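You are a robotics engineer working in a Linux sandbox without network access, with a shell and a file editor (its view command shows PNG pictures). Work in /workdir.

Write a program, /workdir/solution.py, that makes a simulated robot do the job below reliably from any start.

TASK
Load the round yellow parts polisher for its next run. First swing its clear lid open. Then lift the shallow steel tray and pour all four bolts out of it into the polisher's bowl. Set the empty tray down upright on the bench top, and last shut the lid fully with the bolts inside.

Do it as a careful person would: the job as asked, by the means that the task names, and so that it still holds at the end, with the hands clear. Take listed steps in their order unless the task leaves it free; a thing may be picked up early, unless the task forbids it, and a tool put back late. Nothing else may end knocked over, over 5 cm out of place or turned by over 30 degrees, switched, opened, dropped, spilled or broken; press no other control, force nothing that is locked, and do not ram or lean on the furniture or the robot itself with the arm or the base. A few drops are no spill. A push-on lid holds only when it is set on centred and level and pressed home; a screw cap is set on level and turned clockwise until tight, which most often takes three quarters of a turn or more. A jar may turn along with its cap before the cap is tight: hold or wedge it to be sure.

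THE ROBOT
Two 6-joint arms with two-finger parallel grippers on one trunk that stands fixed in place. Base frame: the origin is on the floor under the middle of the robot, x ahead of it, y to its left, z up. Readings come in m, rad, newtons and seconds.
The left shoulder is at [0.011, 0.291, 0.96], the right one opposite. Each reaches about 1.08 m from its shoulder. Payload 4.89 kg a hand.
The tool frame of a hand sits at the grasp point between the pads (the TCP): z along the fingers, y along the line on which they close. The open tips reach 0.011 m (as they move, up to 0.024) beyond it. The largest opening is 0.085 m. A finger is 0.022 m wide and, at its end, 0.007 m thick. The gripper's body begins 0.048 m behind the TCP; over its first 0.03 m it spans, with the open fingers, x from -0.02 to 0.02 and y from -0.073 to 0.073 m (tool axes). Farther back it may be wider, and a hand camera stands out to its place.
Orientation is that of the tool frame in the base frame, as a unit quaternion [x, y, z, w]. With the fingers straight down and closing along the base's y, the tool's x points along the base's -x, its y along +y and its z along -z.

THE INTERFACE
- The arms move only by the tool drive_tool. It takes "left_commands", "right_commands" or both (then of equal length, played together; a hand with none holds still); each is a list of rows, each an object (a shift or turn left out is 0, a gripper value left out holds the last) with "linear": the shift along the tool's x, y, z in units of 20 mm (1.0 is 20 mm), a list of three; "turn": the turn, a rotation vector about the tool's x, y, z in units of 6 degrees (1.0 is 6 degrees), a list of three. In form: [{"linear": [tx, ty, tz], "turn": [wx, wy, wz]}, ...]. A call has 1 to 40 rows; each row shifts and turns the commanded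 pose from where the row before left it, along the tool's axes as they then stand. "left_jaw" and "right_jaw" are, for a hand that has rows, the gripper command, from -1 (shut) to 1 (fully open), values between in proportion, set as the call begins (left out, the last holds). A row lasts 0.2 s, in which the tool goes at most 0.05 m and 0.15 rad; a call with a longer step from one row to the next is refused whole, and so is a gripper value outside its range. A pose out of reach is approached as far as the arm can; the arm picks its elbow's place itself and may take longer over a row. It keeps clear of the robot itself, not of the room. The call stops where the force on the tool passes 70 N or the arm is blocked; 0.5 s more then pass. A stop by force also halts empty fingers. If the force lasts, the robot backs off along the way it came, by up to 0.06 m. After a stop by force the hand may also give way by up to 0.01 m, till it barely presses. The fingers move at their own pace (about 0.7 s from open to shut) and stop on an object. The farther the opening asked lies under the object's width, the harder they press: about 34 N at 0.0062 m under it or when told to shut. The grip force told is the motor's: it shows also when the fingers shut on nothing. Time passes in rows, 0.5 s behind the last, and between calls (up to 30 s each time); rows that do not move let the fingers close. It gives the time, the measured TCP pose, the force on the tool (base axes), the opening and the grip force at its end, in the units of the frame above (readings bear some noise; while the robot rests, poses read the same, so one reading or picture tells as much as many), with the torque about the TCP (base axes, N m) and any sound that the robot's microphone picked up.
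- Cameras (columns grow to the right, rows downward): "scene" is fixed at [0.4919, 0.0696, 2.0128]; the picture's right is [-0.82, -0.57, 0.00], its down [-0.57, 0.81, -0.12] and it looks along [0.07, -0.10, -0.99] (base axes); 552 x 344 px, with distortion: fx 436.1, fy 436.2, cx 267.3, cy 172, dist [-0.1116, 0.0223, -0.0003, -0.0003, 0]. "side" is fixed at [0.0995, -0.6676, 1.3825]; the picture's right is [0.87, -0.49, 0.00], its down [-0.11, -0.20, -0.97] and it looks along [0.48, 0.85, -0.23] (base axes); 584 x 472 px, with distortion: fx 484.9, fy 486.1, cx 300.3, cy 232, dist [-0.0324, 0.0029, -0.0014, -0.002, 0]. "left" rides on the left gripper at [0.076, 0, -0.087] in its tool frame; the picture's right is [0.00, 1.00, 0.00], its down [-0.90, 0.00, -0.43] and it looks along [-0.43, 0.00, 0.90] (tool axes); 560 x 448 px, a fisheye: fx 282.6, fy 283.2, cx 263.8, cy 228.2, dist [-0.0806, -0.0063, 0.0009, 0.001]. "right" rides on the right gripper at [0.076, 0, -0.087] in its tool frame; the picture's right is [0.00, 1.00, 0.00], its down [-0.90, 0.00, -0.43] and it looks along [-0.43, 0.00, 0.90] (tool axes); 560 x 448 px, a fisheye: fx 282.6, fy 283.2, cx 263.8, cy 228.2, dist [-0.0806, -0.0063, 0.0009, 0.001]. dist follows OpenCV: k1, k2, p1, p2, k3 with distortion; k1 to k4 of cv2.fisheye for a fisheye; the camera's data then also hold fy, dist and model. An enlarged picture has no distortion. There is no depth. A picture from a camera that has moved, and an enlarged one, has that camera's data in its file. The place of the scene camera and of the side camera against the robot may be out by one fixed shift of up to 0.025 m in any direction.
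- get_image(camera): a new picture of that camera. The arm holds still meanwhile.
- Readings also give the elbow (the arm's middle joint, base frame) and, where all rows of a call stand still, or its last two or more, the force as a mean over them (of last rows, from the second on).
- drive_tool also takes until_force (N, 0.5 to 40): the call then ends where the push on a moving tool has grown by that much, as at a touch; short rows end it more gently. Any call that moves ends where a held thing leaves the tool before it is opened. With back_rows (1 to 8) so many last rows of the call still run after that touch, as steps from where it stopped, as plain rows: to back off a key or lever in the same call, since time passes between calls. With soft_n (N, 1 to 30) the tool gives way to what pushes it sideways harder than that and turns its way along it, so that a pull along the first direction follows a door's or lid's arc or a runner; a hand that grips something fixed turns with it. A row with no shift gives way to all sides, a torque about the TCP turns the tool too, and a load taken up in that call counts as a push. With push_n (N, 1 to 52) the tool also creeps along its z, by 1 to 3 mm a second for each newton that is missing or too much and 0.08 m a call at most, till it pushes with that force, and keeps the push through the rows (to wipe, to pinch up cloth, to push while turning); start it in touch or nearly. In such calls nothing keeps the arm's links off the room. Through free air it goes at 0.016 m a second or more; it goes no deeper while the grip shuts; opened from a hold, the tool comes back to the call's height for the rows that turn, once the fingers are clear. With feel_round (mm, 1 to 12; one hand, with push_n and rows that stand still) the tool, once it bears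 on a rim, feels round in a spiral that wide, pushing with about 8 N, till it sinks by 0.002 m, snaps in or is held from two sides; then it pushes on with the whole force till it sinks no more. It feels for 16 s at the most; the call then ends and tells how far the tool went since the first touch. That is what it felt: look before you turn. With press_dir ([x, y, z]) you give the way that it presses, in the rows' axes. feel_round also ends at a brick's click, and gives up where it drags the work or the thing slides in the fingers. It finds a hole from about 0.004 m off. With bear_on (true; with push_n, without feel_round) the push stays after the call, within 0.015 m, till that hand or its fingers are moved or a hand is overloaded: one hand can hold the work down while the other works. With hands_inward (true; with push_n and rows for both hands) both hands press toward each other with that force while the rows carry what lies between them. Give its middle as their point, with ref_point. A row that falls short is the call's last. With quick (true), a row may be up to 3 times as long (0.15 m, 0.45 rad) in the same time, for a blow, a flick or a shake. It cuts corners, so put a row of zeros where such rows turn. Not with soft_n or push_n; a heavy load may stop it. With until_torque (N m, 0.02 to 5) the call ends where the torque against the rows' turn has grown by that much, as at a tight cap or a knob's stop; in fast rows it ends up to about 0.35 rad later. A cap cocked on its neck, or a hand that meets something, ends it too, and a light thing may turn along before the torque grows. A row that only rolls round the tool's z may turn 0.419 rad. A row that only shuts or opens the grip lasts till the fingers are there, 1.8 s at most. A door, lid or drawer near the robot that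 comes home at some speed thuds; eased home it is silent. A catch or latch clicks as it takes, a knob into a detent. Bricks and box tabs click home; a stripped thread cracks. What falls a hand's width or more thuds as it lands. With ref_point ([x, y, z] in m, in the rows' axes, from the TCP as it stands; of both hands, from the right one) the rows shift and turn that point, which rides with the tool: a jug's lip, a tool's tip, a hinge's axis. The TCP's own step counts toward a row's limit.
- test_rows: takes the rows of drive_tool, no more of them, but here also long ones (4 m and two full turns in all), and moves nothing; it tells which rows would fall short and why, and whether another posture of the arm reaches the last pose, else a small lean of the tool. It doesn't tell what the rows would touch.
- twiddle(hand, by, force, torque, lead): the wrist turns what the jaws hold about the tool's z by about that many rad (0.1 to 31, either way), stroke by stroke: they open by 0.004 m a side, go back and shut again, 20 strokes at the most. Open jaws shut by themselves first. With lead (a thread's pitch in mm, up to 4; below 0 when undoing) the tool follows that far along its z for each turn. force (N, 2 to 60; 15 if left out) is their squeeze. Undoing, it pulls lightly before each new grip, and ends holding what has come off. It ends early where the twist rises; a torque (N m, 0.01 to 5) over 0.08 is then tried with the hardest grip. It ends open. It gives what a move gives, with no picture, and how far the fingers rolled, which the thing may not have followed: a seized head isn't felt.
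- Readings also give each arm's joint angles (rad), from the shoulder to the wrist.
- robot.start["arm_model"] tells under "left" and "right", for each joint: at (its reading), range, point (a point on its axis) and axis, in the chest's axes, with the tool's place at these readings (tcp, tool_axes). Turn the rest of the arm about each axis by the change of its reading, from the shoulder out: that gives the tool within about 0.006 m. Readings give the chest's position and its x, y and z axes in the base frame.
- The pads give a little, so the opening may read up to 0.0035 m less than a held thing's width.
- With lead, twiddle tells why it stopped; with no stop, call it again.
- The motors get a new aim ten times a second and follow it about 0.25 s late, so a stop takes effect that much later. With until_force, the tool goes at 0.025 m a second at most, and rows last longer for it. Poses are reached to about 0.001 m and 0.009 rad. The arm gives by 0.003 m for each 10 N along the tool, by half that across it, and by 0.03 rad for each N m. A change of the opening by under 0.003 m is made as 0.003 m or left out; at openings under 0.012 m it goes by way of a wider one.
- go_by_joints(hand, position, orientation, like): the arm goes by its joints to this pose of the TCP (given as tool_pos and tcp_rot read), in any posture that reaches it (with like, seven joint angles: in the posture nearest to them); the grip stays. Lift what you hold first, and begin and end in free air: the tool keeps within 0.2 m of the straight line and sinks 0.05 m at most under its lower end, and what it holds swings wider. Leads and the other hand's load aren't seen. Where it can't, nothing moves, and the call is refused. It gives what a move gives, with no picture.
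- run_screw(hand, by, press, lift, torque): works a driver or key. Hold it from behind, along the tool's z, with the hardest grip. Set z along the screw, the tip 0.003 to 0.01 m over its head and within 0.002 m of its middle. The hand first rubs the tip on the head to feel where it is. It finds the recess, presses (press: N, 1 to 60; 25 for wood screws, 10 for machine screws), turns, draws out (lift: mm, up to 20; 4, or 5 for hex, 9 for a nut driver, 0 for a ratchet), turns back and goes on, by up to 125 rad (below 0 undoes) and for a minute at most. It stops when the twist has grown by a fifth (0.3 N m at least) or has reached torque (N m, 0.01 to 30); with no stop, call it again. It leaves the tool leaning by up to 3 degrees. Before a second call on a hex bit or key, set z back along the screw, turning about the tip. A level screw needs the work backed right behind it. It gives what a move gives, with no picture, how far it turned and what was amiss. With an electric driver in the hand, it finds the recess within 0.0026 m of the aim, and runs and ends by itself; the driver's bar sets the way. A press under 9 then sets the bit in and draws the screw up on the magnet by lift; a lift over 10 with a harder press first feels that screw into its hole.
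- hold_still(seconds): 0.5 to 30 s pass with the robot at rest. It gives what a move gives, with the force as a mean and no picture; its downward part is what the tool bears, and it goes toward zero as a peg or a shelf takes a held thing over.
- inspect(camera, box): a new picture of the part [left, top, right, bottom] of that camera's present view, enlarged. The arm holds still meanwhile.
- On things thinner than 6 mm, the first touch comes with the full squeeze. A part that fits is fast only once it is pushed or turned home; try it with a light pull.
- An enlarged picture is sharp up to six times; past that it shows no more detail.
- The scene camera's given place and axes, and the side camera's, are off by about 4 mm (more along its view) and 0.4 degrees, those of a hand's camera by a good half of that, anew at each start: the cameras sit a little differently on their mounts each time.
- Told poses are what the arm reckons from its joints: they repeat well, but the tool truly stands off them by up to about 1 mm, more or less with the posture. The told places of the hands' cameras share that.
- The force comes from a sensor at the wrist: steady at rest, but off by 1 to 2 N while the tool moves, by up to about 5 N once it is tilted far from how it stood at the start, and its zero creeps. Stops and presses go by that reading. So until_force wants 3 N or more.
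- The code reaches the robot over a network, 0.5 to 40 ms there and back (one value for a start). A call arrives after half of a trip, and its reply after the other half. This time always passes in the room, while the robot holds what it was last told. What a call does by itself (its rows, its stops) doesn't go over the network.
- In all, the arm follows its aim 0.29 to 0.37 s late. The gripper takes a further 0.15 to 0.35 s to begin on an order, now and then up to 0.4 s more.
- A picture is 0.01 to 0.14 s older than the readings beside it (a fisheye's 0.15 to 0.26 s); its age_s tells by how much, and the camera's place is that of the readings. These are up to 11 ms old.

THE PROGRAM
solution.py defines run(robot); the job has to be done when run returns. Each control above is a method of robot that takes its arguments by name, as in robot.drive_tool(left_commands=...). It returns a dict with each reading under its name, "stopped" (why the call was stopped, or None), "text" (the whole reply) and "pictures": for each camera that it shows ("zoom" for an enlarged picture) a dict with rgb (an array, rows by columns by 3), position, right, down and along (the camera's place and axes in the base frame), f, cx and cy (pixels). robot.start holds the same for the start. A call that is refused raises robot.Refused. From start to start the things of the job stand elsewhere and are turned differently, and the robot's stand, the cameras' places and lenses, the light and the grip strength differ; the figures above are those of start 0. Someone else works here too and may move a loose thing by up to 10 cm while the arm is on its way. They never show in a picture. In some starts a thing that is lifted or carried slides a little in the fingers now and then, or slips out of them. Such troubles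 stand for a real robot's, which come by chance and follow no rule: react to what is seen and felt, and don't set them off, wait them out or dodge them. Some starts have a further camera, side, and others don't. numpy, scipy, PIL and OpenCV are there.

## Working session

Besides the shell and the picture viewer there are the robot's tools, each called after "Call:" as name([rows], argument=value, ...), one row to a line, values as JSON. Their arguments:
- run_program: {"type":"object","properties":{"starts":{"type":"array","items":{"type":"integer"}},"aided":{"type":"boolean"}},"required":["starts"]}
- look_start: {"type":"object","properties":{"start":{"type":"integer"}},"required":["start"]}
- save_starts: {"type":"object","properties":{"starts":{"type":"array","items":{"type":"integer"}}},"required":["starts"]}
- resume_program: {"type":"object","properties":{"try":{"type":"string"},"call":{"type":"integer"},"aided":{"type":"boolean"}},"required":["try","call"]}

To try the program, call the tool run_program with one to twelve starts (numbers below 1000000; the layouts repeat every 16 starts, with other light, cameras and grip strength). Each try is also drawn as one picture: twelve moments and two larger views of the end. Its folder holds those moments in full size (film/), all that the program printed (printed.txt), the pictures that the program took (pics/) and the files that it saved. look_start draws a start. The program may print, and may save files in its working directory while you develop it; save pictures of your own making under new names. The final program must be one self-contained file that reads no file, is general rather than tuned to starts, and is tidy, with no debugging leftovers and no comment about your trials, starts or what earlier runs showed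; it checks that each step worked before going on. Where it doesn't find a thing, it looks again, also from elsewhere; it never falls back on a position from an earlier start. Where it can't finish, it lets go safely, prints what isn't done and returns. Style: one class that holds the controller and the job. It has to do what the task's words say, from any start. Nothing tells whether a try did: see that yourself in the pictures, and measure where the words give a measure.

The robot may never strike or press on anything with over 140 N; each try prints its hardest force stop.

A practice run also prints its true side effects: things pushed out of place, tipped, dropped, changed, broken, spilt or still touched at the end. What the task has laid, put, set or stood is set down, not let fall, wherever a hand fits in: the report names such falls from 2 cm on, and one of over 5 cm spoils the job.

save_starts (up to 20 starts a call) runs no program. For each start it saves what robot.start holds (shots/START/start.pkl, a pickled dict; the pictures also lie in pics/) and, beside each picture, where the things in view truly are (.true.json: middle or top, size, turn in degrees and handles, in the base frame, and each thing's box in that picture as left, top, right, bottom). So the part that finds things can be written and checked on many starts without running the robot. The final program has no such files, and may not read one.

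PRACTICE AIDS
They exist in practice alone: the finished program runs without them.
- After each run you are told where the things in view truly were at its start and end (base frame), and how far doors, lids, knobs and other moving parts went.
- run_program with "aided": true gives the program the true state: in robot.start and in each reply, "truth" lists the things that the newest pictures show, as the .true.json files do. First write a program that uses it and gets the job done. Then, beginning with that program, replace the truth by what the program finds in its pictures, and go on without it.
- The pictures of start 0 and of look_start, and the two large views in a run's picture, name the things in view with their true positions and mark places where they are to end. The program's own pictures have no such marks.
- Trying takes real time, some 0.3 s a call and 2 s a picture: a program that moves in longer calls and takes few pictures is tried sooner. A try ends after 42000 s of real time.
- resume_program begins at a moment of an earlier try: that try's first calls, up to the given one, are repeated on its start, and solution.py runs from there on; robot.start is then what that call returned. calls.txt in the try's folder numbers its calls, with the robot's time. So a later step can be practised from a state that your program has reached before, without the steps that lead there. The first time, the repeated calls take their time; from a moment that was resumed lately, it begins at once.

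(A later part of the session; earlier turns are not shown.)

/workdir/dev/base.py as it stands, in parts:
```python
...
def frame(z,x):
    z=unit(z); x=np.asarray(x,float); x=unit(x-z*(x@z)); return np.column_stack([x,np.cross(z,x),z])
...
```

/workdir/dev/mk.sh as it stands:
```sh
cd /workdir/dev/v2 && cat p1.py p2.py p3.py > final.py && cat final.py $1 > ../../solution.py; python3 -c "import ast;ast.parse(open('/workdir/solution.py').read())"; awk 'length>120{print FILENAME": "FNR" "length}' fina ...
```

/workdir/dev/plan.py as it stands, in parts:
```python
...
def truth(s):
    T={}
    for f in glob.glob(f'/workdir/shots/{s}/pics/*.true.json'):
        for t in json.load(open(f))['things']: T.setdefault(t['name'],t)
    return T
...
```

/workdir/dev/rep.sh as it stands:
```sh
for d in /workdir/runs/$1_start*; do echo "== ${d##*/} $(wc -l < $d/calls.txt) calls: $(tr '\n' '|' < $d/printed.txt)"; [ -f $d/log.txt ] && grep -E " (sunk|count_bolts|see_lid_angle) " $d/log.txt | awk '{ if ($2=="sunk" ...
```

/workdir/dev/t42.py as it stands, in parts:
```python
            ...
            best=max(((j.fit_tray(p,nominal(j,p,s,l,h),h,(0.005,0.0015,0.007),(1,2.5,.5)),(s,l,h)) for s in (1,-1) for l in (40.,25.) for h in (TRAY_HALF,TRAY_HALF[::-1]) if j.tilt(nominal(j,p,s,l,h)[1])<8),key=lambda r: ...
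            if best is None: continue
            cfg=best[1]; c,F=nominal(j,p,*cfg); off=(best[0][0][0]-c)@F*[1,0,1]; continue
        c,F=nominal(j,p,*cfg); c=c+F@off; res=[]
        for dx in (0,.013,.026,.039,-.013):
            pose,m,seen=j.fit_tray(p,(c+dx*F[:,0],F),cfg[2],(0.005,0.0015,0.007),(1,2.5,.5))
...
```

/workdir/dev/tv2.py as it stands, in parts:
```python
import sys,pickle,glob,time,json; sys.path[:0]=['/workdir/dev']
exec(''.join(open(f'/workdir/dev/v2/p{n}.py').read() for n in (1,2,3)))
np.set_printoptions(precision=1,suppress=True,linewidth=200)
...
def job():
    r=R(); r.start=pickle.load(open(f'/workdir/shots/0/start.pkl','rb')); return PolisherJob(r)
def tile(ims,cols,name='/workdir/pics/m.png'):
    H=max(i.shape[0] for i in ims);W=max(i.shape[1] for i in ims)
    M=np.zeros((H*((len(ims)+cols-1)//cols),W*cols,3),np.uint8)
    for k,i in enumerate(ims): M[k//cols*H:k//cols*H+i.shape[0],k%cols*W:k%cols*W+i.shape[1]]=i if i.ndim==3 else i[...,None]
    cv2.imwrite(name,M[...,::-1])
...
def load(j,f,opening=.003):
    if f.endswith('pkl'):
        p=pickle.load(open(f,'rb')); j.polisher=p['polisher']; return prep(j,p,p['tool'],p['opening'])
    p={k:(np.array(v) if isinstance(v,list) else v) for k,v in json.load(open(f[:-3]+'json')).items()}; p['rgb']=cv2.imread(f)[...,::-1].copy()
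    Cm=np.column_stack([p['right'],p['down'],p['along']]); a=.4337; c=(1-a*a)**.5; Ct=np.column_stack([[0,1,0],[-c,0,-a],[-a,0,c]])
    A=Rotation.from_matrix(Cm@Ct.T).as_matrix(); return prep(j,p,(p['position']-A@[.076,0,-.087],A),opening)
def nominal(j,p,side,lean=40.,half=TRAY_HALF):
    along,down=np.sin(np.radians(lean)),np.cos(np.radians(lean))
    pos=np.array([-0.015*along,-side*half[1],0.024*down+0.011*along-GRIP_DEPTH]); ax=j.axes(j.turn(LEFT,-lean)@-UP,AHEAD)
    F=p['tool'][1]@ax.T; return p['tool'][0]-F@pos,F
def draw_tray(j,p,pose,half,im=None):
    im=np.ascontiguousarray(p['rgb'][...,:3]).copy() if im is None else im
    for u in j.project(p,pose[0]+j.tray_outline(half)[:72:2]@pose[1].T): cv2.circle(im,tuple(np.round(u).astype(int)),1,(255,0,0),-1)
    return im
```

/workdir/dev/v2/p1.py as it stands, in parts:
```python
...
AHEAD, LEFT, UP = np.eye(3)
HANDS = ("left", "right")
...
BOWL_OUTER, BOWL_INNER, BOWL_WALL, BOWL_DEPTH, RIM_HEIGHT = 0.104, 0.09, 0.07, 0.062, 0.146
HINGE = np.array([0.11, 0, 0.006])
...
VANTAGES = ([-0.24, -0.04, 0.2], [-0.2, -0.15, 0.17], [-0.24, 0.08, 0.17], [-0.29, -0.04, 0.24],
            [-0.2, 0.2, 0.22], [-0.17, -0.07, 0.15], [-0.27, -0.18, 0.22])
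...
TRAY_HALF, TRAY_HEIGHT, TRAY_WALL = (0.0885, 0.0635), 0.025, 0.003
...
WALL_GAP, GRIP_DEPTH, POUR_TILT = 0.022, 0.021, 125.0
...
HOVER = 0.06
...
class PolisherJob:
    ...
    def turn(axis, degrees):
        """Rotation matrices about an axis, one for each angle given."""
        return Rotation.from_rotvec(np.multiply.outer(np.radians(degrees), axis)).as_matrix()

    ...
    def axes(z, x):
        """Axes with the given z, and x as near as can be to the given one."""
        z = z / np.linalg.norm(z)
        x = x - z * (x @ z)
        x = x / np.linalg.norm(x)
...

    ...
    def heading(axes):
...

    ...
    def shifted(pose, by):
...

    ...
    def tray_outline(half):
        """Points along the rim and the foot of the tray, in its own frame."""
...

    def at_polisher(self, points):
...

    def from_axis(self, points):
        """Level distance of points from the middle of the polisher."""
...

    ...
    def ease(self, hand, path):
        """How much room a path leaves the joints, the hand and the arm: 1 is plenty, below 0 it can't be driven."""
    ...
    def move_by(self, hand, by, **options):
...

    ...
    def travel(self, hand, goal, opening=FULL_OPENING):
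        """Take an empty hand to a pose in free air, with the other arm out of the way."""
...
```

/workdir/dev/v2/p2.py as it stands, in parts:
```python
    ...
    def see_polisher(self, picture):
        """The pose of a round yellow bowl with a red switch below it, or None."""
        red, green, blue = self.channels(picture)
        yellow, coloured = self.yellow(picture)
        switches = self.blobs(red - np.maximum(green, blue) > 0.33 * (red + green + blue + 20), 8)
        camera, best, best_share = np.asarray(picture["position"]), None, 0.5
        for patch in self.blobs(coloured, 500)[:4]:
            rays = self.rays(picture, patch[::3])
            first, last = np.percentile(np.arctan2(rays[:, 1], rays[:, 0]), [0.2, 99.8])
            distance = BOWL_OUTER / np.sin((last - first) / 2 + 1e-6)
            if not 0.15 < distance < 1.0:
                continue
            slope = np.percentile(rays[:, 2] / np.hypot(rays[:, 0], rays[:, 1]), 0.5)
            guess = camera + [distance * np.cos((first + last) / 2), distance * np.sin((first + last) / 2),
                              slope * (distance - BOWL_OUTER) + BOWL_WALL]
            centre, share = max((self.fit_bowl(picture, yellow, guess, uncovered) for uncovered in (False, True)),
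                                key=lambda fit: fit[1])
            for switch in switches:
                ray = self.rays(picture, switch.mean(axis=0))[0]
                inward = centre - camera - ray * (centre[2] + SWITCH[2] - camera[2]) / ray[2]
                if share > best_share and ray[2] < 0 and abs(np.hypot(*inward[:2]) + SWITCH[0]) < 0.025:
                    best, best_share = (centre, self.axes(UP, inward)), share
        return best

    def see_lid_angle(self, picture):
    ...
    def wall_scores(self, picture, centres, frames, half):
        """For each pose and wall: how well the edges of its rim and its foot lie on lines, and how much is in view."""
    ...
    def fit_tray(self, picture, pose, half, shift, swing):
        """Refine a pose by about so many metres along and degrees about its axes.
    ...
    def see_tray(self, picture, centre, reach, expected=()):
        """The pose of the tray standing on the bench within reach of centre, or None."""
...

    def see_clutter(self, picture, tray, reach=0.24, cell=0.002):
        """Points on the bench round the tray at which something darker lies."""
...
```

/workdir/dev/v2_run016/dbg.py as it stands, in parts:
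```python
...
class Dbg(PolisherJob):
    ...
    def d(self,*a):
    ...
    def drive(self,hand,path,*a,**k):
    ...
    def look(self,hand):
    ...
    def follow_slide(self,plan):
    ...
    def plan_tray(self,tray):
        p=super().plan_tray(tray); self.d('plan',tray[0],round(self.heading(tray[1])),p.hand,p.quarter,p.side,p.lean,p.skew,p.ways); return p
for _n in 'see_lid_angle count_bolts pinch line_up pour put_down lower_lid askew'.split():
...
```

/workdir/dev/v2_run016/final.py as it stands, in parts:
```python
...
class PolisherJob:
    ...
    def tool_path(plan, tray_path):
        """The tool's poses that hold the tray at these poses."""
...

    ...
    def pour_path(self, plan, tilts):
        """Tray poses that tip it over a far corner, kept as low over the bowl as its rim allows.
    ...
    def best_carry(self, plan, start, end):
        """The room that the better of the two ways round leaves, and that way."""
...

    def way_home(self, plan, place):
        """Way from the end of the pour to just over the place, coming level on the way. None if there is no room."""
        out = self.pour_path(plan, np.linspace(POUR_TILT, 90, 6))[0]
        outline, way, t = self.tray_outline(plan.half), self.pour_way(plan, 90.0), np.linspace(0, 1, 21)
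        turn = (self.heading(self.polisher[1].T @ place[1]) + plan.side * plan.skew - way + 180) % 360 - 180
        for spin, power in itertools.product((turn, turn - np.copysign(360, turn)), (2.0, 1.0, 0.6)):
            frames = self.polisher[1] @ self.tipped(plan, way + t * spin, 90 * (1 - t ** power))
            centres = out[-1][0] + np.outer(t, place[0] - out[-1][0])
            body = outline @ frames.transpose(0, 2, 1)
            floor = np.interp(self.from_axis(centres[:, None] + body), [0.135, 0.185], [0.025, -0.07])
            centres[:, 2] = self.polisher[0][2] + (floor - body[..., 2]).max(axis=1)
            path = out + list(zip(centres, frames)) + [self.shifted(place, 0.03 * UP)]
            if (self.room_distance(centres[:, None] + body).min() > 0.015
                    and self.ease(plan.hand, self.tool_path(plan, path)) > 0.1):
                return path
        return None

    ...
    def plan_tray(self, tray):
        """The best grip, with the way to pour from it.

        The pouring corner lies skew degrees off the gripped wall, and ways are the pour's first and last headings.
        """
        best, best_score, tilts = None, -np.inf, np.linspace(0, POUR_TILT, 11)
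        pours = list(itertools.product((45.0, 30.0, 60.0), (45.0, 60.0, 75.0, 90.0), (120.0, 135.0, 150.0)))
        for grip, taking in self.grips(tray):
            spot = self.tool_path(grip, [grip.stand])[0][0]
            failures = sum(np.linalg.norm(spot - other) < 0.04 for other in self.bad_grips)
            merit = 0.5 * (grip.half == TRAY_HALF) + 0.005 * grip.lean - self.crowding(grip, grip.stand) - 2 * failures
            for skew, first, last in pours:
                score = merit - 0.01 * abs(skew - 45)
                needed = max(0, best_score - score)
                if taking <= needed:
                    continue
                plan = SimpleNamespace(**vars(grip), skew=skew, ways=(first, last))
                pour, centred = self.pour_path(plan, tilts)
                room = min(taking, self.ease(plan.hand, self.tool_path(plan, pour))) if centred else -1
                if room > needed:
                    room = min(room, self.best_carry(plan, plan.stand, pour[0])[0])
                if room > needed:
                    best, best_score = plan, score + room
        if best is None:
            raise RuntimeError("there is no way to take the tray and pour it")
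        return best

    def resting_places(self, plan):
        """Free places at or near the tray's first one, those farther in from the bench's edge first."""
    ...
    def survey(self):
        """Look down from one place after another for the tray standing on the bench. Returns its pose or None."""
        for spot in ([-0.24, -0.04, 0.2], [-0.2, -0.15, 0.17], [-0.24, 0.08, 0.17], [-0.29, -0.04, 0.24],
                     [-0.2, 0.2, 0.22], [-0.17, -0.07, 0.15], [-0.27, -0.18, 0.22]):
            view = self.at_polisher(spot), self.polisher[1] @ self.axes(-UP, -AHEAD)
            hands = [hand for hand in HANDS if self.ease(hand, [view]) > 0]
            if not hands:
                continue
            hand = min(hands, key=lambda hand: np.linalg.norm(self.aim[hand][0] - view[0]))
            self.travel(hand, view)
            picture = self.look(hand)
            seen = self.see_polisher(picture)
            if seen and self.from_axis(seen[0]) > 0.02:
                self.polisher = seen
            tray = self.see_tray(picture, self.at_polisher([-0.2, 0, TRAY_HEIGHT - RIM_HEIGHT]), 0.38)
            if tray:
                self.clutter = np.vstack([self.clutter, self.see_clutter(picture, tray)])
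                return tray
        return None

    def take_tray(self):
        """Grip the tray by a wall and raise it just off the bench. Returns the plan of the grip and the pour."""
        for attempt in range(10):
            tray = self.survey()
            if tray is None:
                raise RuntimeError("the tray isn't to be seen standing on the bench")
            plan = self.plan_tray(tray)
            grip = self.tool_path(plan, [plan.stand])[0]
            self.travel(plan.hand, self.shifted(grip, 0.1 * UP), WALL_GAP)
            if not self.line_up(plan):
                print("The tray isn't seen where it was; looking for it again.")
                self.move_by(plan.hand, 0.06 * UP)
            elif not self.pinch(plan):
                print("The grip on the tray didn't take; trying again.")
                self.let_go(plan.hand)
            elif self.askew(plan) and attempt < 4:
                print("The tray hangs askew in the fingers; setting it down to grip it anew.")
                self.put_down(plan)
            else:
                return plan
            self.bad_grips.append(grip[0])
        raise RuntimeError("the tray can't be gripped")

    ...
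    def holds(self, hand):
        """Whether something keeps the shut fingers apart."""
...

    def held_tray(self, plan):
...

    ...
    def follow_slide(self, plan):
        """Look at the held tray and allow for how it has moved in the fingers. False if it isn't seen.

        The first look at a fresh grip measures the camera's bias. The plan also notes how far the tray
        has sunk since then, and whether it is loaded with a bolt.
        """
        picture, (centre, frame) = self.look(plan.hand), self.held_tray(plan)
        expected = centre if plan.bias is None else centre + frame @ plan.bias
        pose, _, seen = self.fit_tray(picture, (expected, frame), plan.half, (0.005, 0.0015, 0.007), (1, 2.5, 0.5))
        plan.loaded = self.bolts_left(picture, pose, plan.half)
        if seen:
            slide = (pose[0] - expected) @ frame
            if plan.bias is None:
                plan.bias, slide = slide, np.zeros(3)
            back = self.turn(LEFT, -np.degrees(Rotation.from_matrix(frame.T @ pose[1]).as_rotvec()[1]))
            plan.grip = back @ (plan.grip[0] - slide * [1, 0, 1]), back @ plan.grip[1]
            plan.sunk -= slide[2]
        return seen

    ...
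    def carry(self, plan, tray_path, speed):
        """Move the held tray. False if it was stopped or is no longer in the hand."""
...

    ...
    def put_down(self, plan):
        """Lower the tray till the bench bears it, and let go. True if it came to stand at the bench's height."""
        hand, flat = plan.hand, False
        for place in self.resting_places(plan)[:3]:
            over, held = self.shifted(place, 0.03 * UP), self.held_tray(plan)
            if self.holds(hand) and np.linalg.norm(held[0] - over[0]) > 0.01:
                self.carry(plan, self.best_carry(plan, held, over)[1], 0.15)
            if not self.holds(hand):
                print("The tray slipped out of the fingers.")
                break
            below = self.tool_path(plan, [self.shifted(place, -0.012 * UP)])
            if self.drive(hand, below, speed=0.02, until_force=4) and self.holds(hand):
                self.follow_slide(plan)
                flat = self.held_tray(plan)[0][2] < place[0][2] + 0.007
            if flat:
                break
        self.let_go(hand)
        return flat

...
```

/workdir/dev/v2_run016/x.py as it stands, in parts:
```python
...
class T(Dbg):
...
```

```bash
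cd /workdir; grep -E "plan|fit|sunk" runs/015_start27/log.txt | tail -9; cat > dev/t43.py <<'E'
exec(open('/workdir/dev/tv2.py').read())
j=job(); ims=[]
p=load(j,'/workdir/runs/015_start27/24_look.pkl')
best=max(((j.fit_tray(p,nominal(j,p,s,l,h),h,(0.005,0.0015,0.007),(1,2.5,.5)),(s,l,h)) for s in (1,-1) for l in (40.,25.) for h in (TRAY_HALF,TRAY_HALF[::-1])),key=lambda r:r[0][1])
cfg=best[1]; c,F=nominal(j,p,*cfg); off=(best[0][0][0]-c)@F*[1,0,1]; print(cfg,off*1000)
for n in (26,27):
    p=load(j,f'/workdir/runs/015_start27/{n}_look.pkl'); c,F=nominal(j,p,*cfg); c=c+F@off
    for dx in (0,.013,.026):
        pose,m,seen=j.fit_tray(p,(c+dx*F[:,0],F),cfg[2],(0.005,0.0015,0.007),(1,2.5,.5))
        print(n,dx,(pose[0]-c)@F*1000,np.degrees(Rotation.from_matrix(F.T@pose[1]).as_rotvec()),round(m,3),seen)
        ims.append(draw_tray(j,p,pose,cfg[2]))
tile(ims,3)
E
python3 dev/t43.py
```

```text
252.8 plan [0.5389 0.1002 0.9256] 176 right 180.0 -1 40.0 60.0 (60.0, 120.0)
281.2 fit 24 [ 2.967  -2.8029 -0.8173] [-1.1622 -0.6347 -0.6178] 0.72 True
281.2   sunk 0.0 loaded True z over home 0.9
293.4 fit 25 [ 2.6617 -0.0861 -3.2108] [-1.1938  0.1518 -0.2092] 0.81 True
293.4   sunk 3.2 loaded True z over home 164.7
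309.5 fit 26 [ 7.7414 -0.4314 -5.3866] [-1.1483 -0.5838  0.2887] 0.79 True
309.5   sunk 8.6 loaded False z over home 191.9
320.7 fit 27 [ 5.3812 -0.4157 -1.9665] [-1.2966  0.3619 -0.402 ] 0.77 True
320.7   sunk 10.6 loaded False z over home -0.5
(-1, 40.0, (0.0885, 0.0635)) [ 0.1 -0.  -0.1]
26 0 [ 7.4 -0.3 -5.4] [-0.8 -1.2 -0.5] 0.766 True
26 0.013 [14.4 -2.2 -7.8] [-1.3 -1.  -0. ] 0.782 True
26 0.026 [13.9 -2.6 -8.1] [-1.3 -1.5  0.3] 0.757 True
27 0 [13.5 -0.9 -7. ] [-0.3 -1.4 -0.2] 0.696 True
27 0.013 [ 17.6  -3.2 -10.9] [-1.1 -0.8 -0.4] 0.74 True
27 0.026 [ 18.8  -3.2 -10.8] [-1.1 -0.4 -0.6] 0.741 True
```

View /workdir/pics/m.png

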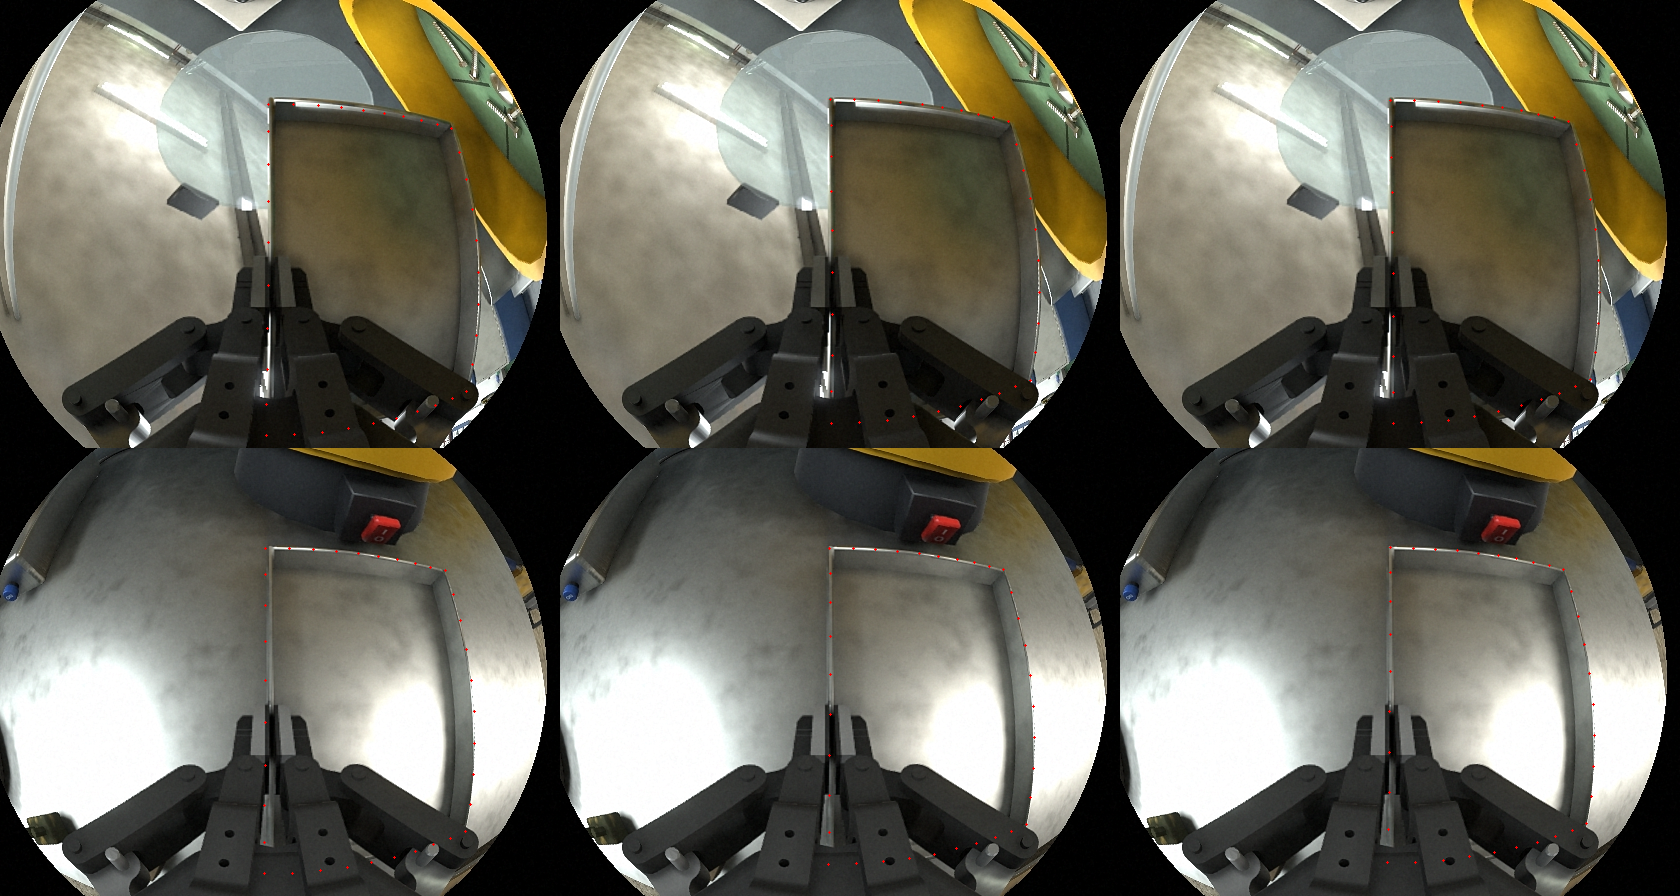

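```bash
cd /workdir; python3 - <<'E'
def sub(f,a,b):
    s=open(f).read(); assert s.count(a)==1,(f,a,s.count(a)); open(f,'w').write(s.replace(a,b))
p1,p2,p3=(f'/workdir/dev/v2/p{n}.py' for n in (1,2,3))
sub(p3,'''        pose, _, seen = self.fit_tray(picture, (expected, frame), plan.half, (0.005, 0.0015, 0.007), (1, 2.5, 0.5))
''','''        fits = [self.fit_tray(picture, (expected + along * frame[:, 0], frame), plan.half,
                              (0.005, 0.0015, 0.007), (1, 2.5, 0.5))
                for along in ([0] if plan.bias is None else 0.013 * np.arange(-1, 4))]
        pose, _, seen = max(fits, key=lambda fit: fit[1] * fit[2])
''')
sub(p3,'''[self.shifted(place, 0.03 * UP)]
''','''[self.shifted(place, HOVER * UP)]
''')
sub(p3,'''"""Way from the end of the pour to just over the place,''','''"""Way from the end of the pour to over the place,''')
sub(p3,'''        for place in self.resting_places(plan)[:3]:
            over, held = self.shifted(place, 0.03 * UP), self.held_tray(plan)
            if self.holds(hand) and np.linalg.norm(held[0] - over[0]) > 0.01:
                self.carry(plan, self.best_carry(plan, held, over)[1], 0.15)
            if not self.holds(hand):
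                print("The tray slipped out of the fingers.")
                break
            below = self.tool_path(plan, [self.shifted(place, -0.012 * UP)])
            if self.drive(hand, below, speed=0.02, until_force=4) and self.holds(hand):
''','''        for place in (self.resting_places(plan) * 4)[:4]:
            over, held = self.shifted(place, HOVER * UP), self.held_tray(plan)
            if self.holds(hand) and np.linalg.norm(held[0] - over[0]) > 0.01:
                self.carry(plan, self.best_carry(plan, held, over)[1], 0.15)
            if not self.holds(hand):
                print("The tray slipped out of the fingers.")
                break
            self.follow_slide(plan)
            down = self.tool_path(plan, [over, self.shifted(place, -0.012 * UP)])
            if self.drive(hand, down, speed=0.02, until_force=4) and self.holds(hand):
''')
sub(p3,'''        for spot in ([-0.24, -0.04, 0.2], [-0.2, -0.15, 0.17], [-0.24, 0.08, 0.17], [-0.29, -0.04, 0.24],
                     [-0.2, 0.2, 0.22], [-0.17, -0.07, 0.15], [-0.27, -0.18, 0.22]):
            view = self.at_polisher(spot), self.polisher[1] @ self.axes(-UP, -AHEAD)
            hands = [hand for hand in HANDS if self.ease(hand, [view]) > 0]
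            if not hands:
                continue
            hand = min(hands, key=lambda hand: np.linalg.norm(self.aim[hand][0] - view[0]))
            self.travel(hand, view)
            picture = self.look(hand)
            seen = self.see_polisher(picture)
            if seen and self.from_axis(seen[0]) > 0.02:
                self.polisher = seen
            tray = self.see_tray(picture, self.at_polisher([-0.2, 0, TRAY_HEIGHT - RIM_HEIGHT]), 0.38)
            if tray:
                self.clutter = np.vstack([self.clutter, self.see_clutter(picture, tray)])
                return tray
        return None
''','''        for _ in VANTAGES:
            view = self.at_polisher(self.vantages[0]), self.polisher[1] @ self.axes(-UP, -AHEAD)
            hands = [hand for hand in HANDS if self.ease(hand, [view]) > 0]
            if hands:
                hand = min(hands, key=lambda hand: np.linalg.norm(self.aim[hand][0] - view[0]))
                self.travel(hand, view)
                picture = self.look(hand)
                seen = self.see_polisher(picture)
                if seen and self.from_axis(seen[0]) > 0.02:
                    self.polisher = seen
                tray = self.see_tray(picture, self.at_polisher([-0.2, 0, TRAY_HEIGHT - RIM_HEIGHT]), 0.38)
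                if tray:
                    self.clutter = np.vstack([self.clutter, self.see_clutter(picture, tray)])
                    return tray
            self.vantages.rotate(-1)
        return None
''')
sub(p3,'''            plan = self.plan_tray(tray)
            grip = self.tool_path(plan, [plan.stand])[0]
''','''            plan = self.plan_tray(tray)
            if plan is None:
                print("There is no way to take the tray where it is seen; looking from elsewhere.")
                self.vantages.rotate(-1)
                continue
            grip = self.tool_path(plan, [plan.stand])[0]
''')
sub(p3,'''                self.move_by(plan.hand, 0.06 * UP)
''','''                self.move_by(plan.hand, 0.06 * UP)
                self.vantages.rotate(-1)
''')
sub(p3,'''        if best is None:
            raise RuntimeError("there is no way to take the tray and pour it")
        return best
''','''        return best
''')
sub(p3,'''"""The best grip, with the way to pour from it.''','''"""The best grip, with the way to pour from it; None if there is none.''')
sub('/workdir/dev/v2/dbg.py',"self.d('plan',tray[0],round(self.heading(tray[1])),p.hand,p.quarter,p.side,p.lean,p.skew,p.ways)","self.d('plan',tray[0],round(self.heading(tray[1])),p and (p.hand,p.quarter,p.side,p.lean,p.skew,p.ways))")
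E
cat dev/rand_plan.py | head -40; sed -n 1,25p dev/plan.py
```

```text
exec(open('/workdir/dev/tv.py').read())
from plan import truth
np.set_printoptions(precision=3,suppress=True,linewidth=200)
j=job(); rng=np.random.default_rng(int(sys.argv[2])); rooms=[]; homes=0
while len(rooms)<int(sys.argv[1]):
    s=rng.integers(16); T=truth(s); C=np.array(T['polisher lid']['pivot'])-HINGE; j.polisher=C,np.eye(3); t=T['steel parts tray']
    a=rng.uniform(0,6.283); d=rng.uniform(.03,.1)
    P=np.r_[np.array(t['centre'][:2])+d*np.array([np.cos(a),np.sin(a)]),.925]; yaw=float(t['yaw'])+rng.uniform(-30,30); F=j.turn(UP,yaw)
    o=P+j.tray_outline(TRAY_HALF)@F.T-C
    if np.hypot(o[:,0],o[:,1]).min()<0.125 or (P-C)[0]<-.33 or (P-C)[1]<-.2: continue
    try:
        p=j.plan_tray((P,F),[]); rooms.append(p['room'])
        j.home=P,F; p['stand']=P,F@j.turn(UP,90.*p['quarter']); pl=j.resting_places(p); homes+=j.way_home(p,pl[0]) is None
    except RuntimeError as e: print(s,C,P-C,round(yaw)); rooms.append(-1)
print(np.percentile(rooms,[0,2,5,10,25,50]),'no way home',homes)
import sys; sys.path.insert(0,'/workdir/dev')
from base import *
import json,glob,itertools,time
RNG=np.array([[-2.96706, 2.96706], [-1.65806, 1.95477], [0.03491, 2.86234], [-1.15192, 4.76475], [-2.96706, 2.96706], [-3.05433, 3.05433]])
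R0=np.array([[-1,0,0],[0,0,1],[0,1,0.]])
def ik(hand,P,R,s=1):
    m=np.array([1,1 if hand=='right' else -1,1.])
    P=P*m; R=R*m[:,None]*m
    base=np.array([0.06,-0.42,0.96])
    W=P-0.242*R[:,:,2]-base
    rho=np.maximum(np.hypot(W[:,0],W[:,1]),0.135)
    q1=np.arctan2(W[:,1],W[:,0])-np.arcsin(0.134/rho)
    Z=Rot.from_euler('z',q1).as_matrix()
    Q=Z.transpose(0,2,1)@R@R0.T
    q5=s*np.arccos(np.clip(Q[:,1,1],-1,1)); phi=np.arctan2(-s*Q[:,0,1],-s*Q[:,2,1]); q6=np.arctan2(-s*Q[:,1,0],s*Q[:,1,2])
    r=np.sqrt(rho**2-0.134**2)-0.1*np.cos(phi); h=W[:,2]+0.1*np.sin(phi)
    q3=np.arccos(np.clip((r*r+h*h-0.425**2-0.392**2)/(2*0.425*0.392),-1,1))
    q2=np.arctan2(r,h)-np.arctan2(0.392*np.sin(q3),0.425+0.392*np.cos(q3))
    q4=(q2+q3-phi+1.335)%(2*np.pi)-1.335
    o=np.zeros_like(r)
    loc=lambda a,b,c:((Z@np.stack([a,b+o,c],1)[...,None])[...,0]+base)*m
    el=loc(0.425*np.sin(q2),0.007,0.425*np.cos(q2)); w1=loc(r,0.007,h); w2=loc(r,0.134,h); wc=(W+base)*m
    return np.stack([q1,q2,q3,q4,q5,q6],1),(el,w1,w2,wc)
def env(X,C):
    d=X-C; x,y,z=d[...,0],d[...,1],d[...,2]; r=np.hypot(x,y)
```

```bash
cd /workdir; cat > dev/rp2.py <<'E'
exec(open('/workdir/dev/tv2.py').read())
ns={}; exec(open('/workdir/dev/plan.py').read().split("if __name__")[0],ns) if False else None
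from plan import truth
np.set_printoptions(precision=3,suppress=True,linewidth=200)
j=job(); rng=np.random.default_rng(int(sys.argv[2])); rooms=[]; homes=0; moved=float(sys.argv[3]); t0=time.time()
while len(rooms)<int(sys.argv[1]):
    s=len(rooms)%16 if moved<.02 else rng.integers(16); T=truth(s); C=np.array(T['polisher lid']['pivot'])-HINGE; t=T['steel parts tray']
    j.polisher=C+rng.normal(0,.003,3),j.turn(UP,rng.normal(0,1))
    a=rng.uniform(0,6.283); d=rng.uniform(.3,1)*moved
    P=np.r_[np.array(t['centre'][:2])+d*np.array([np.cos(a),np.sin(a)]),.925]; yaw=float(t['yaw'])+rng.uniform(-1,1)*moved*300; F=j.turn(UP,yaw)
    o=P+j.tray_outline(TRAY_HALF)@F.T-C
    if np.hypot(o[:,0],o[:,1]).min()<0.125 or (P-C)[0]<-.33 or (P-C)[1]<-.2: continue
    p=j.plan_tray((P,F))
    if p is None: print('none',s,C,P-C,round(yaw)); rooms.append(-1); continue
    pour,_=j.pour_path(p,np.linspace(0,POUR_TILT,11)); r=min(j.ease(p.hand,j.tool_path(p,pour)),j.best_carry(p,p.stand,pour[0])[0]); rooms.append(r)
    j.home=P,F; pl=j.resting_places(p); h=j.way_home(p,pl[0]) is None; homes+=h
    if r<.3 or h: print(s,P-C,round(yaw),round(r,2),'nohome' if h else '',p.hand,p.quarter,p.side,p.lean,p.skew,p.ways)
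print(np.percentile(rooms,[0,2,5,10,25,50]),'no way home',homes,time.time()-t0)
E
(timeout 560 python3 dev/rp2.py 96 1 0.012 > dev/a0.txt &  timeout 560 python3 dev/rp2.py 150 2 0.1 > dev/a1.txt; wait); cat dev/a0.txt; echo; cat dev/a1.txt
```

```text
7 [-0.239 -0.14  -0.121] -96 0.27  left 0.0 -1 40.0 45.0 (60.0, 150.0)
7 [-0.224 -0.142 -0.121] -97 0.17  right 0.0 -1 25.0 60.0 (45.0, 120.0)
[0.165 0.315 0.578 0.775 0.912 1.   ] no way home 0 20.463602781295776

7 [-0.261 -0.118 -0.121] -103 0.23  left 0.0 -1 40.0 45.0 (60.0, 150.0)
13 [-0.208 -0.181 -0.121] 43 0.17  right 180.0 -1 25.0 60.0 (45.0, 150.0)
7 [-0.23  -0.181 -0.121] -118 0.2  left 0.0 -1 25.0 60.0 (75.0, 150.0)
[0.167 0.349 0.712 0.822 0.909 1.   ] no way home 0 29.514636993408203
```

```bash
cd /workdir; sh dev/mk.sh dbg.py
```

```text
1039 final.py
```

Call:
run_program(starts=[37,39,49,50])

```text
start 37: the program ran to its end; ended at 214 s after 72 calls; force stops 0; side effects: none; picture: runs/018_start37/film.png
truly, at the start (base frame, m): polisher lid middle [0.711, -0.02, 1.049], turned to -0.0 degrees (shut 0.0, open 95.0); steel parts tray middle [0.477, 0.0, 0.912], turned 24.0 degrees; polisher bowl top [0.72, -0.02, 0.984], turned -90.0 degrees; cover bolt middle [0.431, -0.044, 0.907], turned 114.0 degrees; cover bolt middle [0.451, -0.035, 0.907], turned 120.0 degrees; cover bolt middle [0.471, -0.027, 0.907], turned 114.0 degrees; cover bolt middle [0.491, -0.018, 0.907], turned 120.0 degrees; wash bench top top [0.625, 0.4, 0.9], turned -90.0 degrees
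truly, at the end (base frame, m): polisher lid middle [0.711, -0.02, 1.049], turned to -0.0 degrees (shut 0.0, open 95.0); steel parts tray middle [0.473, 0.002, 0.912], turned 23.0 degrees; polisher bowl top [0.72, -0.02, 0.984], turned -90.0 degrees; cover bolt middle [0.701, -0.001, 0.989], turned 101.0 degrees; cover bolt middle [0.717, -0.051, 0.988], turned -166.0 degrees; cover bolt middle [0.696, -0.027, 0.987], turned -69.0 degrees; cover bolt middle [0.689, -0.068, 0.988], turned 80.0 degrees; wash bench top top [0.625, 0.4, 0.9], turned -90.0 degrees
truly, parts that move: polisher lid turns from 0 (shut) to 95 (open) degrees: -0 at the start, -0 to 93.4 on the way, -0 at the end; polisher switch turns from -12 (shut) to 12 (open) degrees: -12 at the start, -12 to -12 on the way, -12 at the end; polisher disc turns from 0 (shut) to 360 (open) degrees: -0 at the start, -0 to -0 on the way, -0 at the end; ultrasonic start key slides from 0 (shut) to 4 (open) mm: -0 at the start, -0 to -0 on the way, -0 at the end; eight millimetre o-rings drawer slides from 0 (shut) to 115 (open) mm: 0 at the start, 0 to 0 on the way, 0 at the end; eighteen millimetre o-rings drawer slides from 0 (shut) to 115 (open) mm: -0 at the start, -0 to -0 on the way, -0 at the end; twenty millimetre oil seals drawer slides from 0 (shut) to 115 (open) mm: 0 at the start, 0 to 0 on the way, 0 at the end
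Done.

start 39: the program ran to its end; ended at 225 s after 84 calls; force stops 0; side effects: none; picture: runs/018_start39/film.png
truly, at the start (base frame, m): polisher lid middle [0.811, 0.08, 1.049], turned to -0.0 degrees (shut 0.0, open 95.0); steel parts tray middle [0.59, -0.067, 0.912], turned -94.0 degrees; cover bolt middle [0.572, -0.006, 0.907], turned -4.0 degrees; cover bolt middle [0.571, -0.028, 0.907], turned 2.0 degrees; cover bolt middle [0.569, -0.05, 0.907], turned -4.0 degrees; cover bolt middle [0.568, -0.072, 0.907], turned 2.0 degrees; wash bench top top [0.725, 0.5, 0.9], turned -90.0 degrees
truly, at the end (base frame, m): polisher lid middle [0.811, 0.08, 1.049], turned to -0.0 degrees (shut 0.0, open 95.0); steel parts tray middle [0.604, -0.06, 0.912], turned -93.0 degrees; polisher bowl top [0.82, 0.08, 0.984], turned -90.0 degrees; cover bolt middle [0.781, 0.084, 0.988], turned 128.0 degrees; cover bolt middle [0.75, 0.075, 0.988], turned 127.0 degrees; cover bolt middle [0.77, 0.088, 0.988], turned -44.0 degrees; cover bolt middle [0.764, 0.082, 0.987], turned 134.0 degrees; wash bench top top [0.725, 0.5, 0.9], turned -90.0 degrees
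truly, parts that move: polisher lid turns from 0 (shut) to 95 (open) degrees: -0 at the start, -0 to 95 on the way, -0 at the end; polisher switch turns from -12 (shut) to 12 (open) degrees: -12 at the start, -12 to -12 on the way, -12 at the end; polisher disc turns from 0 (shut) to 360 (open) degrees: -0 at the start, -0 to -0 on the way, -0 at the end; ultrasonic start key slides from 0 (shut) to 4 (open) mm: -0 at the start, -0 to -0 on the way, -0 at the end; eight millimetre o-rings drawer slides from 0 (shut) to 115 (open) mm: 0 at the start, 0 to 0 on the way, 0 at the end; eighteen millimetre o-rings drawer slides from 0 (shut) to 115 (open) mm: -0 at the start, -0 to -0 on the way, -0 at the end; twenty millimetre oil seals drawer slides from 0 (shut) to 115 (open) mm: 0 at the start, 0 to 0 on the way, 0 at the end; ten millimetre sump rings drawer slides from 0 (shut) to 115 (open) mm: 0 at the start, 0 to 0 on the way, 0 at the end
The tray isn't seen where it was; looking for it again.
Done.

start 49: the program ran to its end; ended at 204 s after 71 calls; force stops 0; side effects: none; picture: runs/018_start49/film.png
truly, at the start (base frame, m): polisher lid middle [0.761, 0.03, 1.049], turned to -0.0 degrees (shut 0.0, open 95.0); steel parts tray middle [0.496, 0.076, 0.912], turned 169.0 degrees; polisher bowl top [0.77, 0.03, 0.984], turned -90.0 degrees; cover bolt middle [0.559, 0.087, 0.907], turned -101.0 degrees; cover bolt middle [0.537, 0.091, 0.907], turned -95.0 degrees; cover bolt middle [0.516, 0.095, 0.907], turned -101.0 degrees; cover bolt middle [0.494, 0.099, 0.907], turned -95.0 degrees; wash bench top top [0.675, 0.45, 0.9], turned -90.0 degrees
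truly, at the end (base frame, m): polisher lid middle [0.761, 0.03, 1.049], turned to -0.0 degrees (shut 0.0, open 95.0); steel parts tray middle [0.528, 0.071, 0.912], turned 169.0 degrees; polisher bowl top [0.77, 0.03, 0.984], turned -90.0 degrees; cover bolt middle [0.785, 0.109, 0.989], turned 159.0 degrees; cover bolt middle [0.764, 0.057, 0.988], turned 2.0 degrees; cover bolt middle [0.722, 0.027, 0.987], turned -86.0 degrees; cover bolt middle [0.735, -0.022, 0.989], turned 10.0 degrees; wash bench top top [0.675, 0.45, 0.9], turned -90.0 degrees
truly, parts that move: polisher lid turns from 0 (shut) to 95 (open) degrees: -0 at the start, -0 to 93.9 on the way, -0 at the end; polisher switch turns from -12 (shut) to 12 (open) degrees: -12 at the start, -12 to -12 on the way, -12 at the end; polisher disc turns from 0 (shut) to 360 (open) degrees: -0 at the start, -0 to -0 on the way, 0 at the end; ultrasonic start key slides from 0 (shut) to 4 (open) mm: -0 at the start, -0 to -0 on the way, -0 at the end; eight millimetre o-rings drawer slides from 0 (shut) to 115 (open) mm: 0 at the start, 0 to 0 on the way, 0 at the end; eighteen millimetre o-rings drawer slides from 0 (shut) to 115 (open) mm: -0 at the start, -0 to -0 on the way, -0 at the end; twenty millimetre oil seals drawer slides from 0 (shut) to 115 (open) mm: 0 at the start, 0 to 0 on the way, 0 at the end; ten millimetre sump rings drawer slides from 0 (shut) to 115 (open) mm: 0 at the start, 0 to 0 on the way, 0 at the end
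Done.

start 50: the program ran to its end; ended at 201 s after 71 calls; force stops 0; side effects: none; picture: runs/018_start50/film.png
truly, at the start (base frame, m): polisher lid middle [0.811, 0.08, 1.049], turned to -0.0 degrees (shut 0.0, open 95.0); steel parts tray middle [0.555, -0.077, 0.912], turned 179.0 degrees; polisher bowl top [0.82, 0.08, 0.984], turned -90.0 degrees; cover bolt middle [0.615, -0.056, 0.907], turned -91.0 degrees; cover bolt middle [0.593, -0.056, 0.907], turned -85.0 degrees; cover bolt middle [0.571, -0.055, 0.907], turned -91.0 degrees; cover bolt middle [0.549, -0.055, 0.907], turned -85.0 degrees; wash bench top top [0.725, 0.5, 0.9], turned -90.0 degrees
truly, at the end (base frame, m): polisher lid middle [0.811, 0.08, 1.049], turned to -0.0 degrees (shut 0.0, open 95.0); steel parts tray middle [0.589, -0.057, 0.912], turned 180.0 degrees; polisher bowl top [0.82, 0.08, 0.984], turned -90.0 degrees; cover bolt middle [0.829, 0.109, 0.988], turned 19.0 degrees; cover bolt middle [0.836, 0.066, 0.989], turned 96.0 degrees; cover bolt middle [0.754, 0.098, 0.988], turned -13.0 degrees; cover bolt middle [0.765, 0.117, 0.987], turned -57.0 degrees; wash bench top top [0.725, 0.5, 0.9], turned -90.0 degrees
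truly, parts that move: polisher lid turns from 0 (shut) to 95 (open) degrees: -0 at the start, -0 to 93.4 on the way, -0 at the end; polisher switch turns from -12 (shut) to 12 (open) degrees: -12 at the start, -12 to -12 on the way, -12 at the end; polisher disc turns from 0 (shut) to 360 (open) degrees: -0 at the start, -0.1 to -0 on the way, -0.1 at the end; ultrasonic start key slides from 0 (shut) to 4 (open) mm: -0 at the start, -0 to -0 on the way, -0 at the end; eight millimetre o-rings drawer slides from 0 (shut) to 115 (open) mm: 0 at the start, 0 to 0 on the way, 0 at the end; eighteen millimetre o-rings drawer slides from 0 (shut) to 115 (open) mm: -0 at the start, -0 to -0 on the way, -0 at the end; twenty millimetre oil seals drawer slides from 0 (shut) to 115 (open) mm: 0 at the start, 0 to 0 on the way, 0 at the end; ten millimetre sump rings drawer slides from 0 (shut) to 115 (open) mm: 0 at the start, 0 to 0 on the way, 0 at the end
Done.
```

```bash
cd /workdir; sh dev/rep.sh 018; grep -E "plan|line_up|pinch|put_down|pour " runs/018_start39/log.txt; sed -n '/pour True/,/put_down/p' runs/018_start37/log.txt; cat > dev/t44.py <<'E'
exec(open('/workdir/dev/tv2.py').read())
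np.set_printoptions(precision=3,suppress=True,linewidth=200)
j=job(); ims=[]
for n in range(4,12):
    p=load(j,f'/workdir/runs/018_start39/{n:02d}_look.pkl')
    pose,m,seen=j.fit_tray(p,(np.array([.59,-.067,.923]),j.turn(UP,86)),TRAY_HALF,(0.004,0.004,0.002),(0,0,1.5))
    sc,sh=j.wall_scores(p,pose[0][None],pose[1][None],TRAY_HALF); print(n,pose[0],round(m,2),seen,sc,sh)
    ims.append(cv2.resize(np.ascontiguousarray(p['rgb'][...,:3]),None,fx=.75,fy=.75))
tile(ims,4)
E
python3 dev/t44.py
```

```text
== 018_start37 72 calls: Done.|
see=0.0 see=95.5 0.0/T/None 0.8/T/162.7 -1.1/F/186.4 0.3/F/58.6 -0.8/F/1.1 cou=4 see=93.0 see=0.0 
== 018_start39 84 calls: The tray isn't seen where it was; looking for it again.|Done.|
see=0.0 see=94.5 0.0/T/None 4.8/T/158.5 -1.3/F/191.1 4.0/F/54.7 1.3/F/-0.7 cou=4 see=94.5 see=0.0 
== 018_start49 71 calls: Done.|
see=0.0 see=93.5 0.0/T/None 0.0/T/168.0 -3.2/F/191.7 -0.2/F/57.0 -1.3/F/1.3 cou=4 see=93.5 see=0.0 
== 018_start50 71 calls: Done.|
see=0.0 see=91.0 0.0/T/None 1.8/T/163.4 2.6/F/181.1 2.8/F/59.8 0.9/F/0.5 cou=4 see=92.5 see=0.0 
58.8 plan [ 0.5898 -0.0652  0.9192] 86 ('left', 180.0, -1, 40.0, 45.0, (75.0, 150.0))
66.1 line_up False
79.5 plan [ 0.5893 -0.0636  0.9202] 87 ('left', 270.0, 1, 40.0, 60.0, (60.0, 150.0))
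96.1 line_up True
109.2 pinch True
144.6 pour True
159.1 put_down True
126.3 pour True
127.3     settle [ 1.55  0.53 -2.24] True
127.3 fit 10 [13.6384  0.2315 -3.0562] [-0.0862  1.006  -0.1195] 0.77 True
127.3 fit 10 [ 1.3358  0.3743 -1.3662] [-0.0521  2.6919 -0.2339] 0.8 True
127.3 fit 10 [-11.8613   0.2273  -1.6619] [-0.0363  2.286  -0.0791] 0.78 True
127.3 fit 10 [-5.944   0.2742 -2.5531] [ 0.0292  2.2138 -0.1529] 0.71 True
127.3 fit 10 [-17.9465   0.279   -2.813 ] [ 0.0062  2.5221 -0.1604] 0.66 True
127.3   sunk 0.3 loaded False z over home 58.6
133.2     left [0.4923, -0.0585, 0.9299] F [1.4, -0.8, -2.3] M [0.07, -0.03, 0.09] op 0.003 stopped in row 20 (left hand): the force on the tool changed by as muc
134.3     settle [ 1.27 -0.29 -2.29] True
134.3 fit 11 [11.9801  0.1209  0.7805] [ 0.1979  0.0937 -0.2239] 0.8 True
134.3 fit 11 [-0.8523  0.0467  1.0787] [ 0.147   0.2917 -0.131 ] 0.82 True
134.3 fit 11 [-12.9331  -0.2463   1.0232] [ 0.0625  0.88   -0.1116] 0.79 True
134.3 fit 11 [-6.052  -0.2826  1.1732] [ 0.0794  0.6727 -0.1325] 0.73 True
134.3 fit 11 [-17.0035  -0.2617   0.9107] [ 0.0976  1.7303 -0.1432] 0.68 True
134.3   sunk -0.8 loaded False z over home 1.1
138.2     left [0.4925, -0.0584, 0.93] F [1.3, -0.1, -0.9] M [0.05, 0.03, 0.05] op 0.0218 
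139.7     left [0.4926, -0.0584, 0.9593] F [1.3, 0.8, -0.8] M [-0.07, 0.05, -0.06] op 0.0218 
141.0     left [0.4925, -0.0581, 1.0302] F [2.1, 0.8, -0.8] M [-0.07, 0.13, -0.03] op 0.0218 
141.0 put_down True
4 [ 0.589 -0.064  0.921] 0.63 False [[0.516 0.136 0.671 0.509]] [[1. 1. 1. 1.]]
5 [ 0.59  -0.065  0.92 ] 0.71 True [[0.403 0.353 0.74  0.761]] [[1. 1. 1. 1.]]
6 [ 0.59  -0.066  0.922] 0.64 False [[0.    0.588 0.585 0.204]] [[0.    0.5   1.    0.833]]
7 [ 0.592 -0.064  0.92 ] 0.55 False [[0.523 0.056 0.63  0.293]] [[1. 1. 1. 1.]]
8 [ 0.589 -0.064  0.921] 0.68 True [[0.434 0.473 0.593 0.513]] [[1. 1. 1. 1.]]
9 [ 0.592 -0.068  0.92 ] 0.7 True [[0.516 0.    0.755 0.39 ]] [[0.778 0.    0.944 1.   ]]
10 [ 0.592 -0.069  0.919] 0.71 True [[0.576 0.    0.683 0.462]] [[0.944 0.    0.889 1.   ]]
11 [ 0.591 -0.072  0.919] 0.71 True [[0.593 0.    0.64  0.518]] [[1.    0.    0.333 1.   ]]
```

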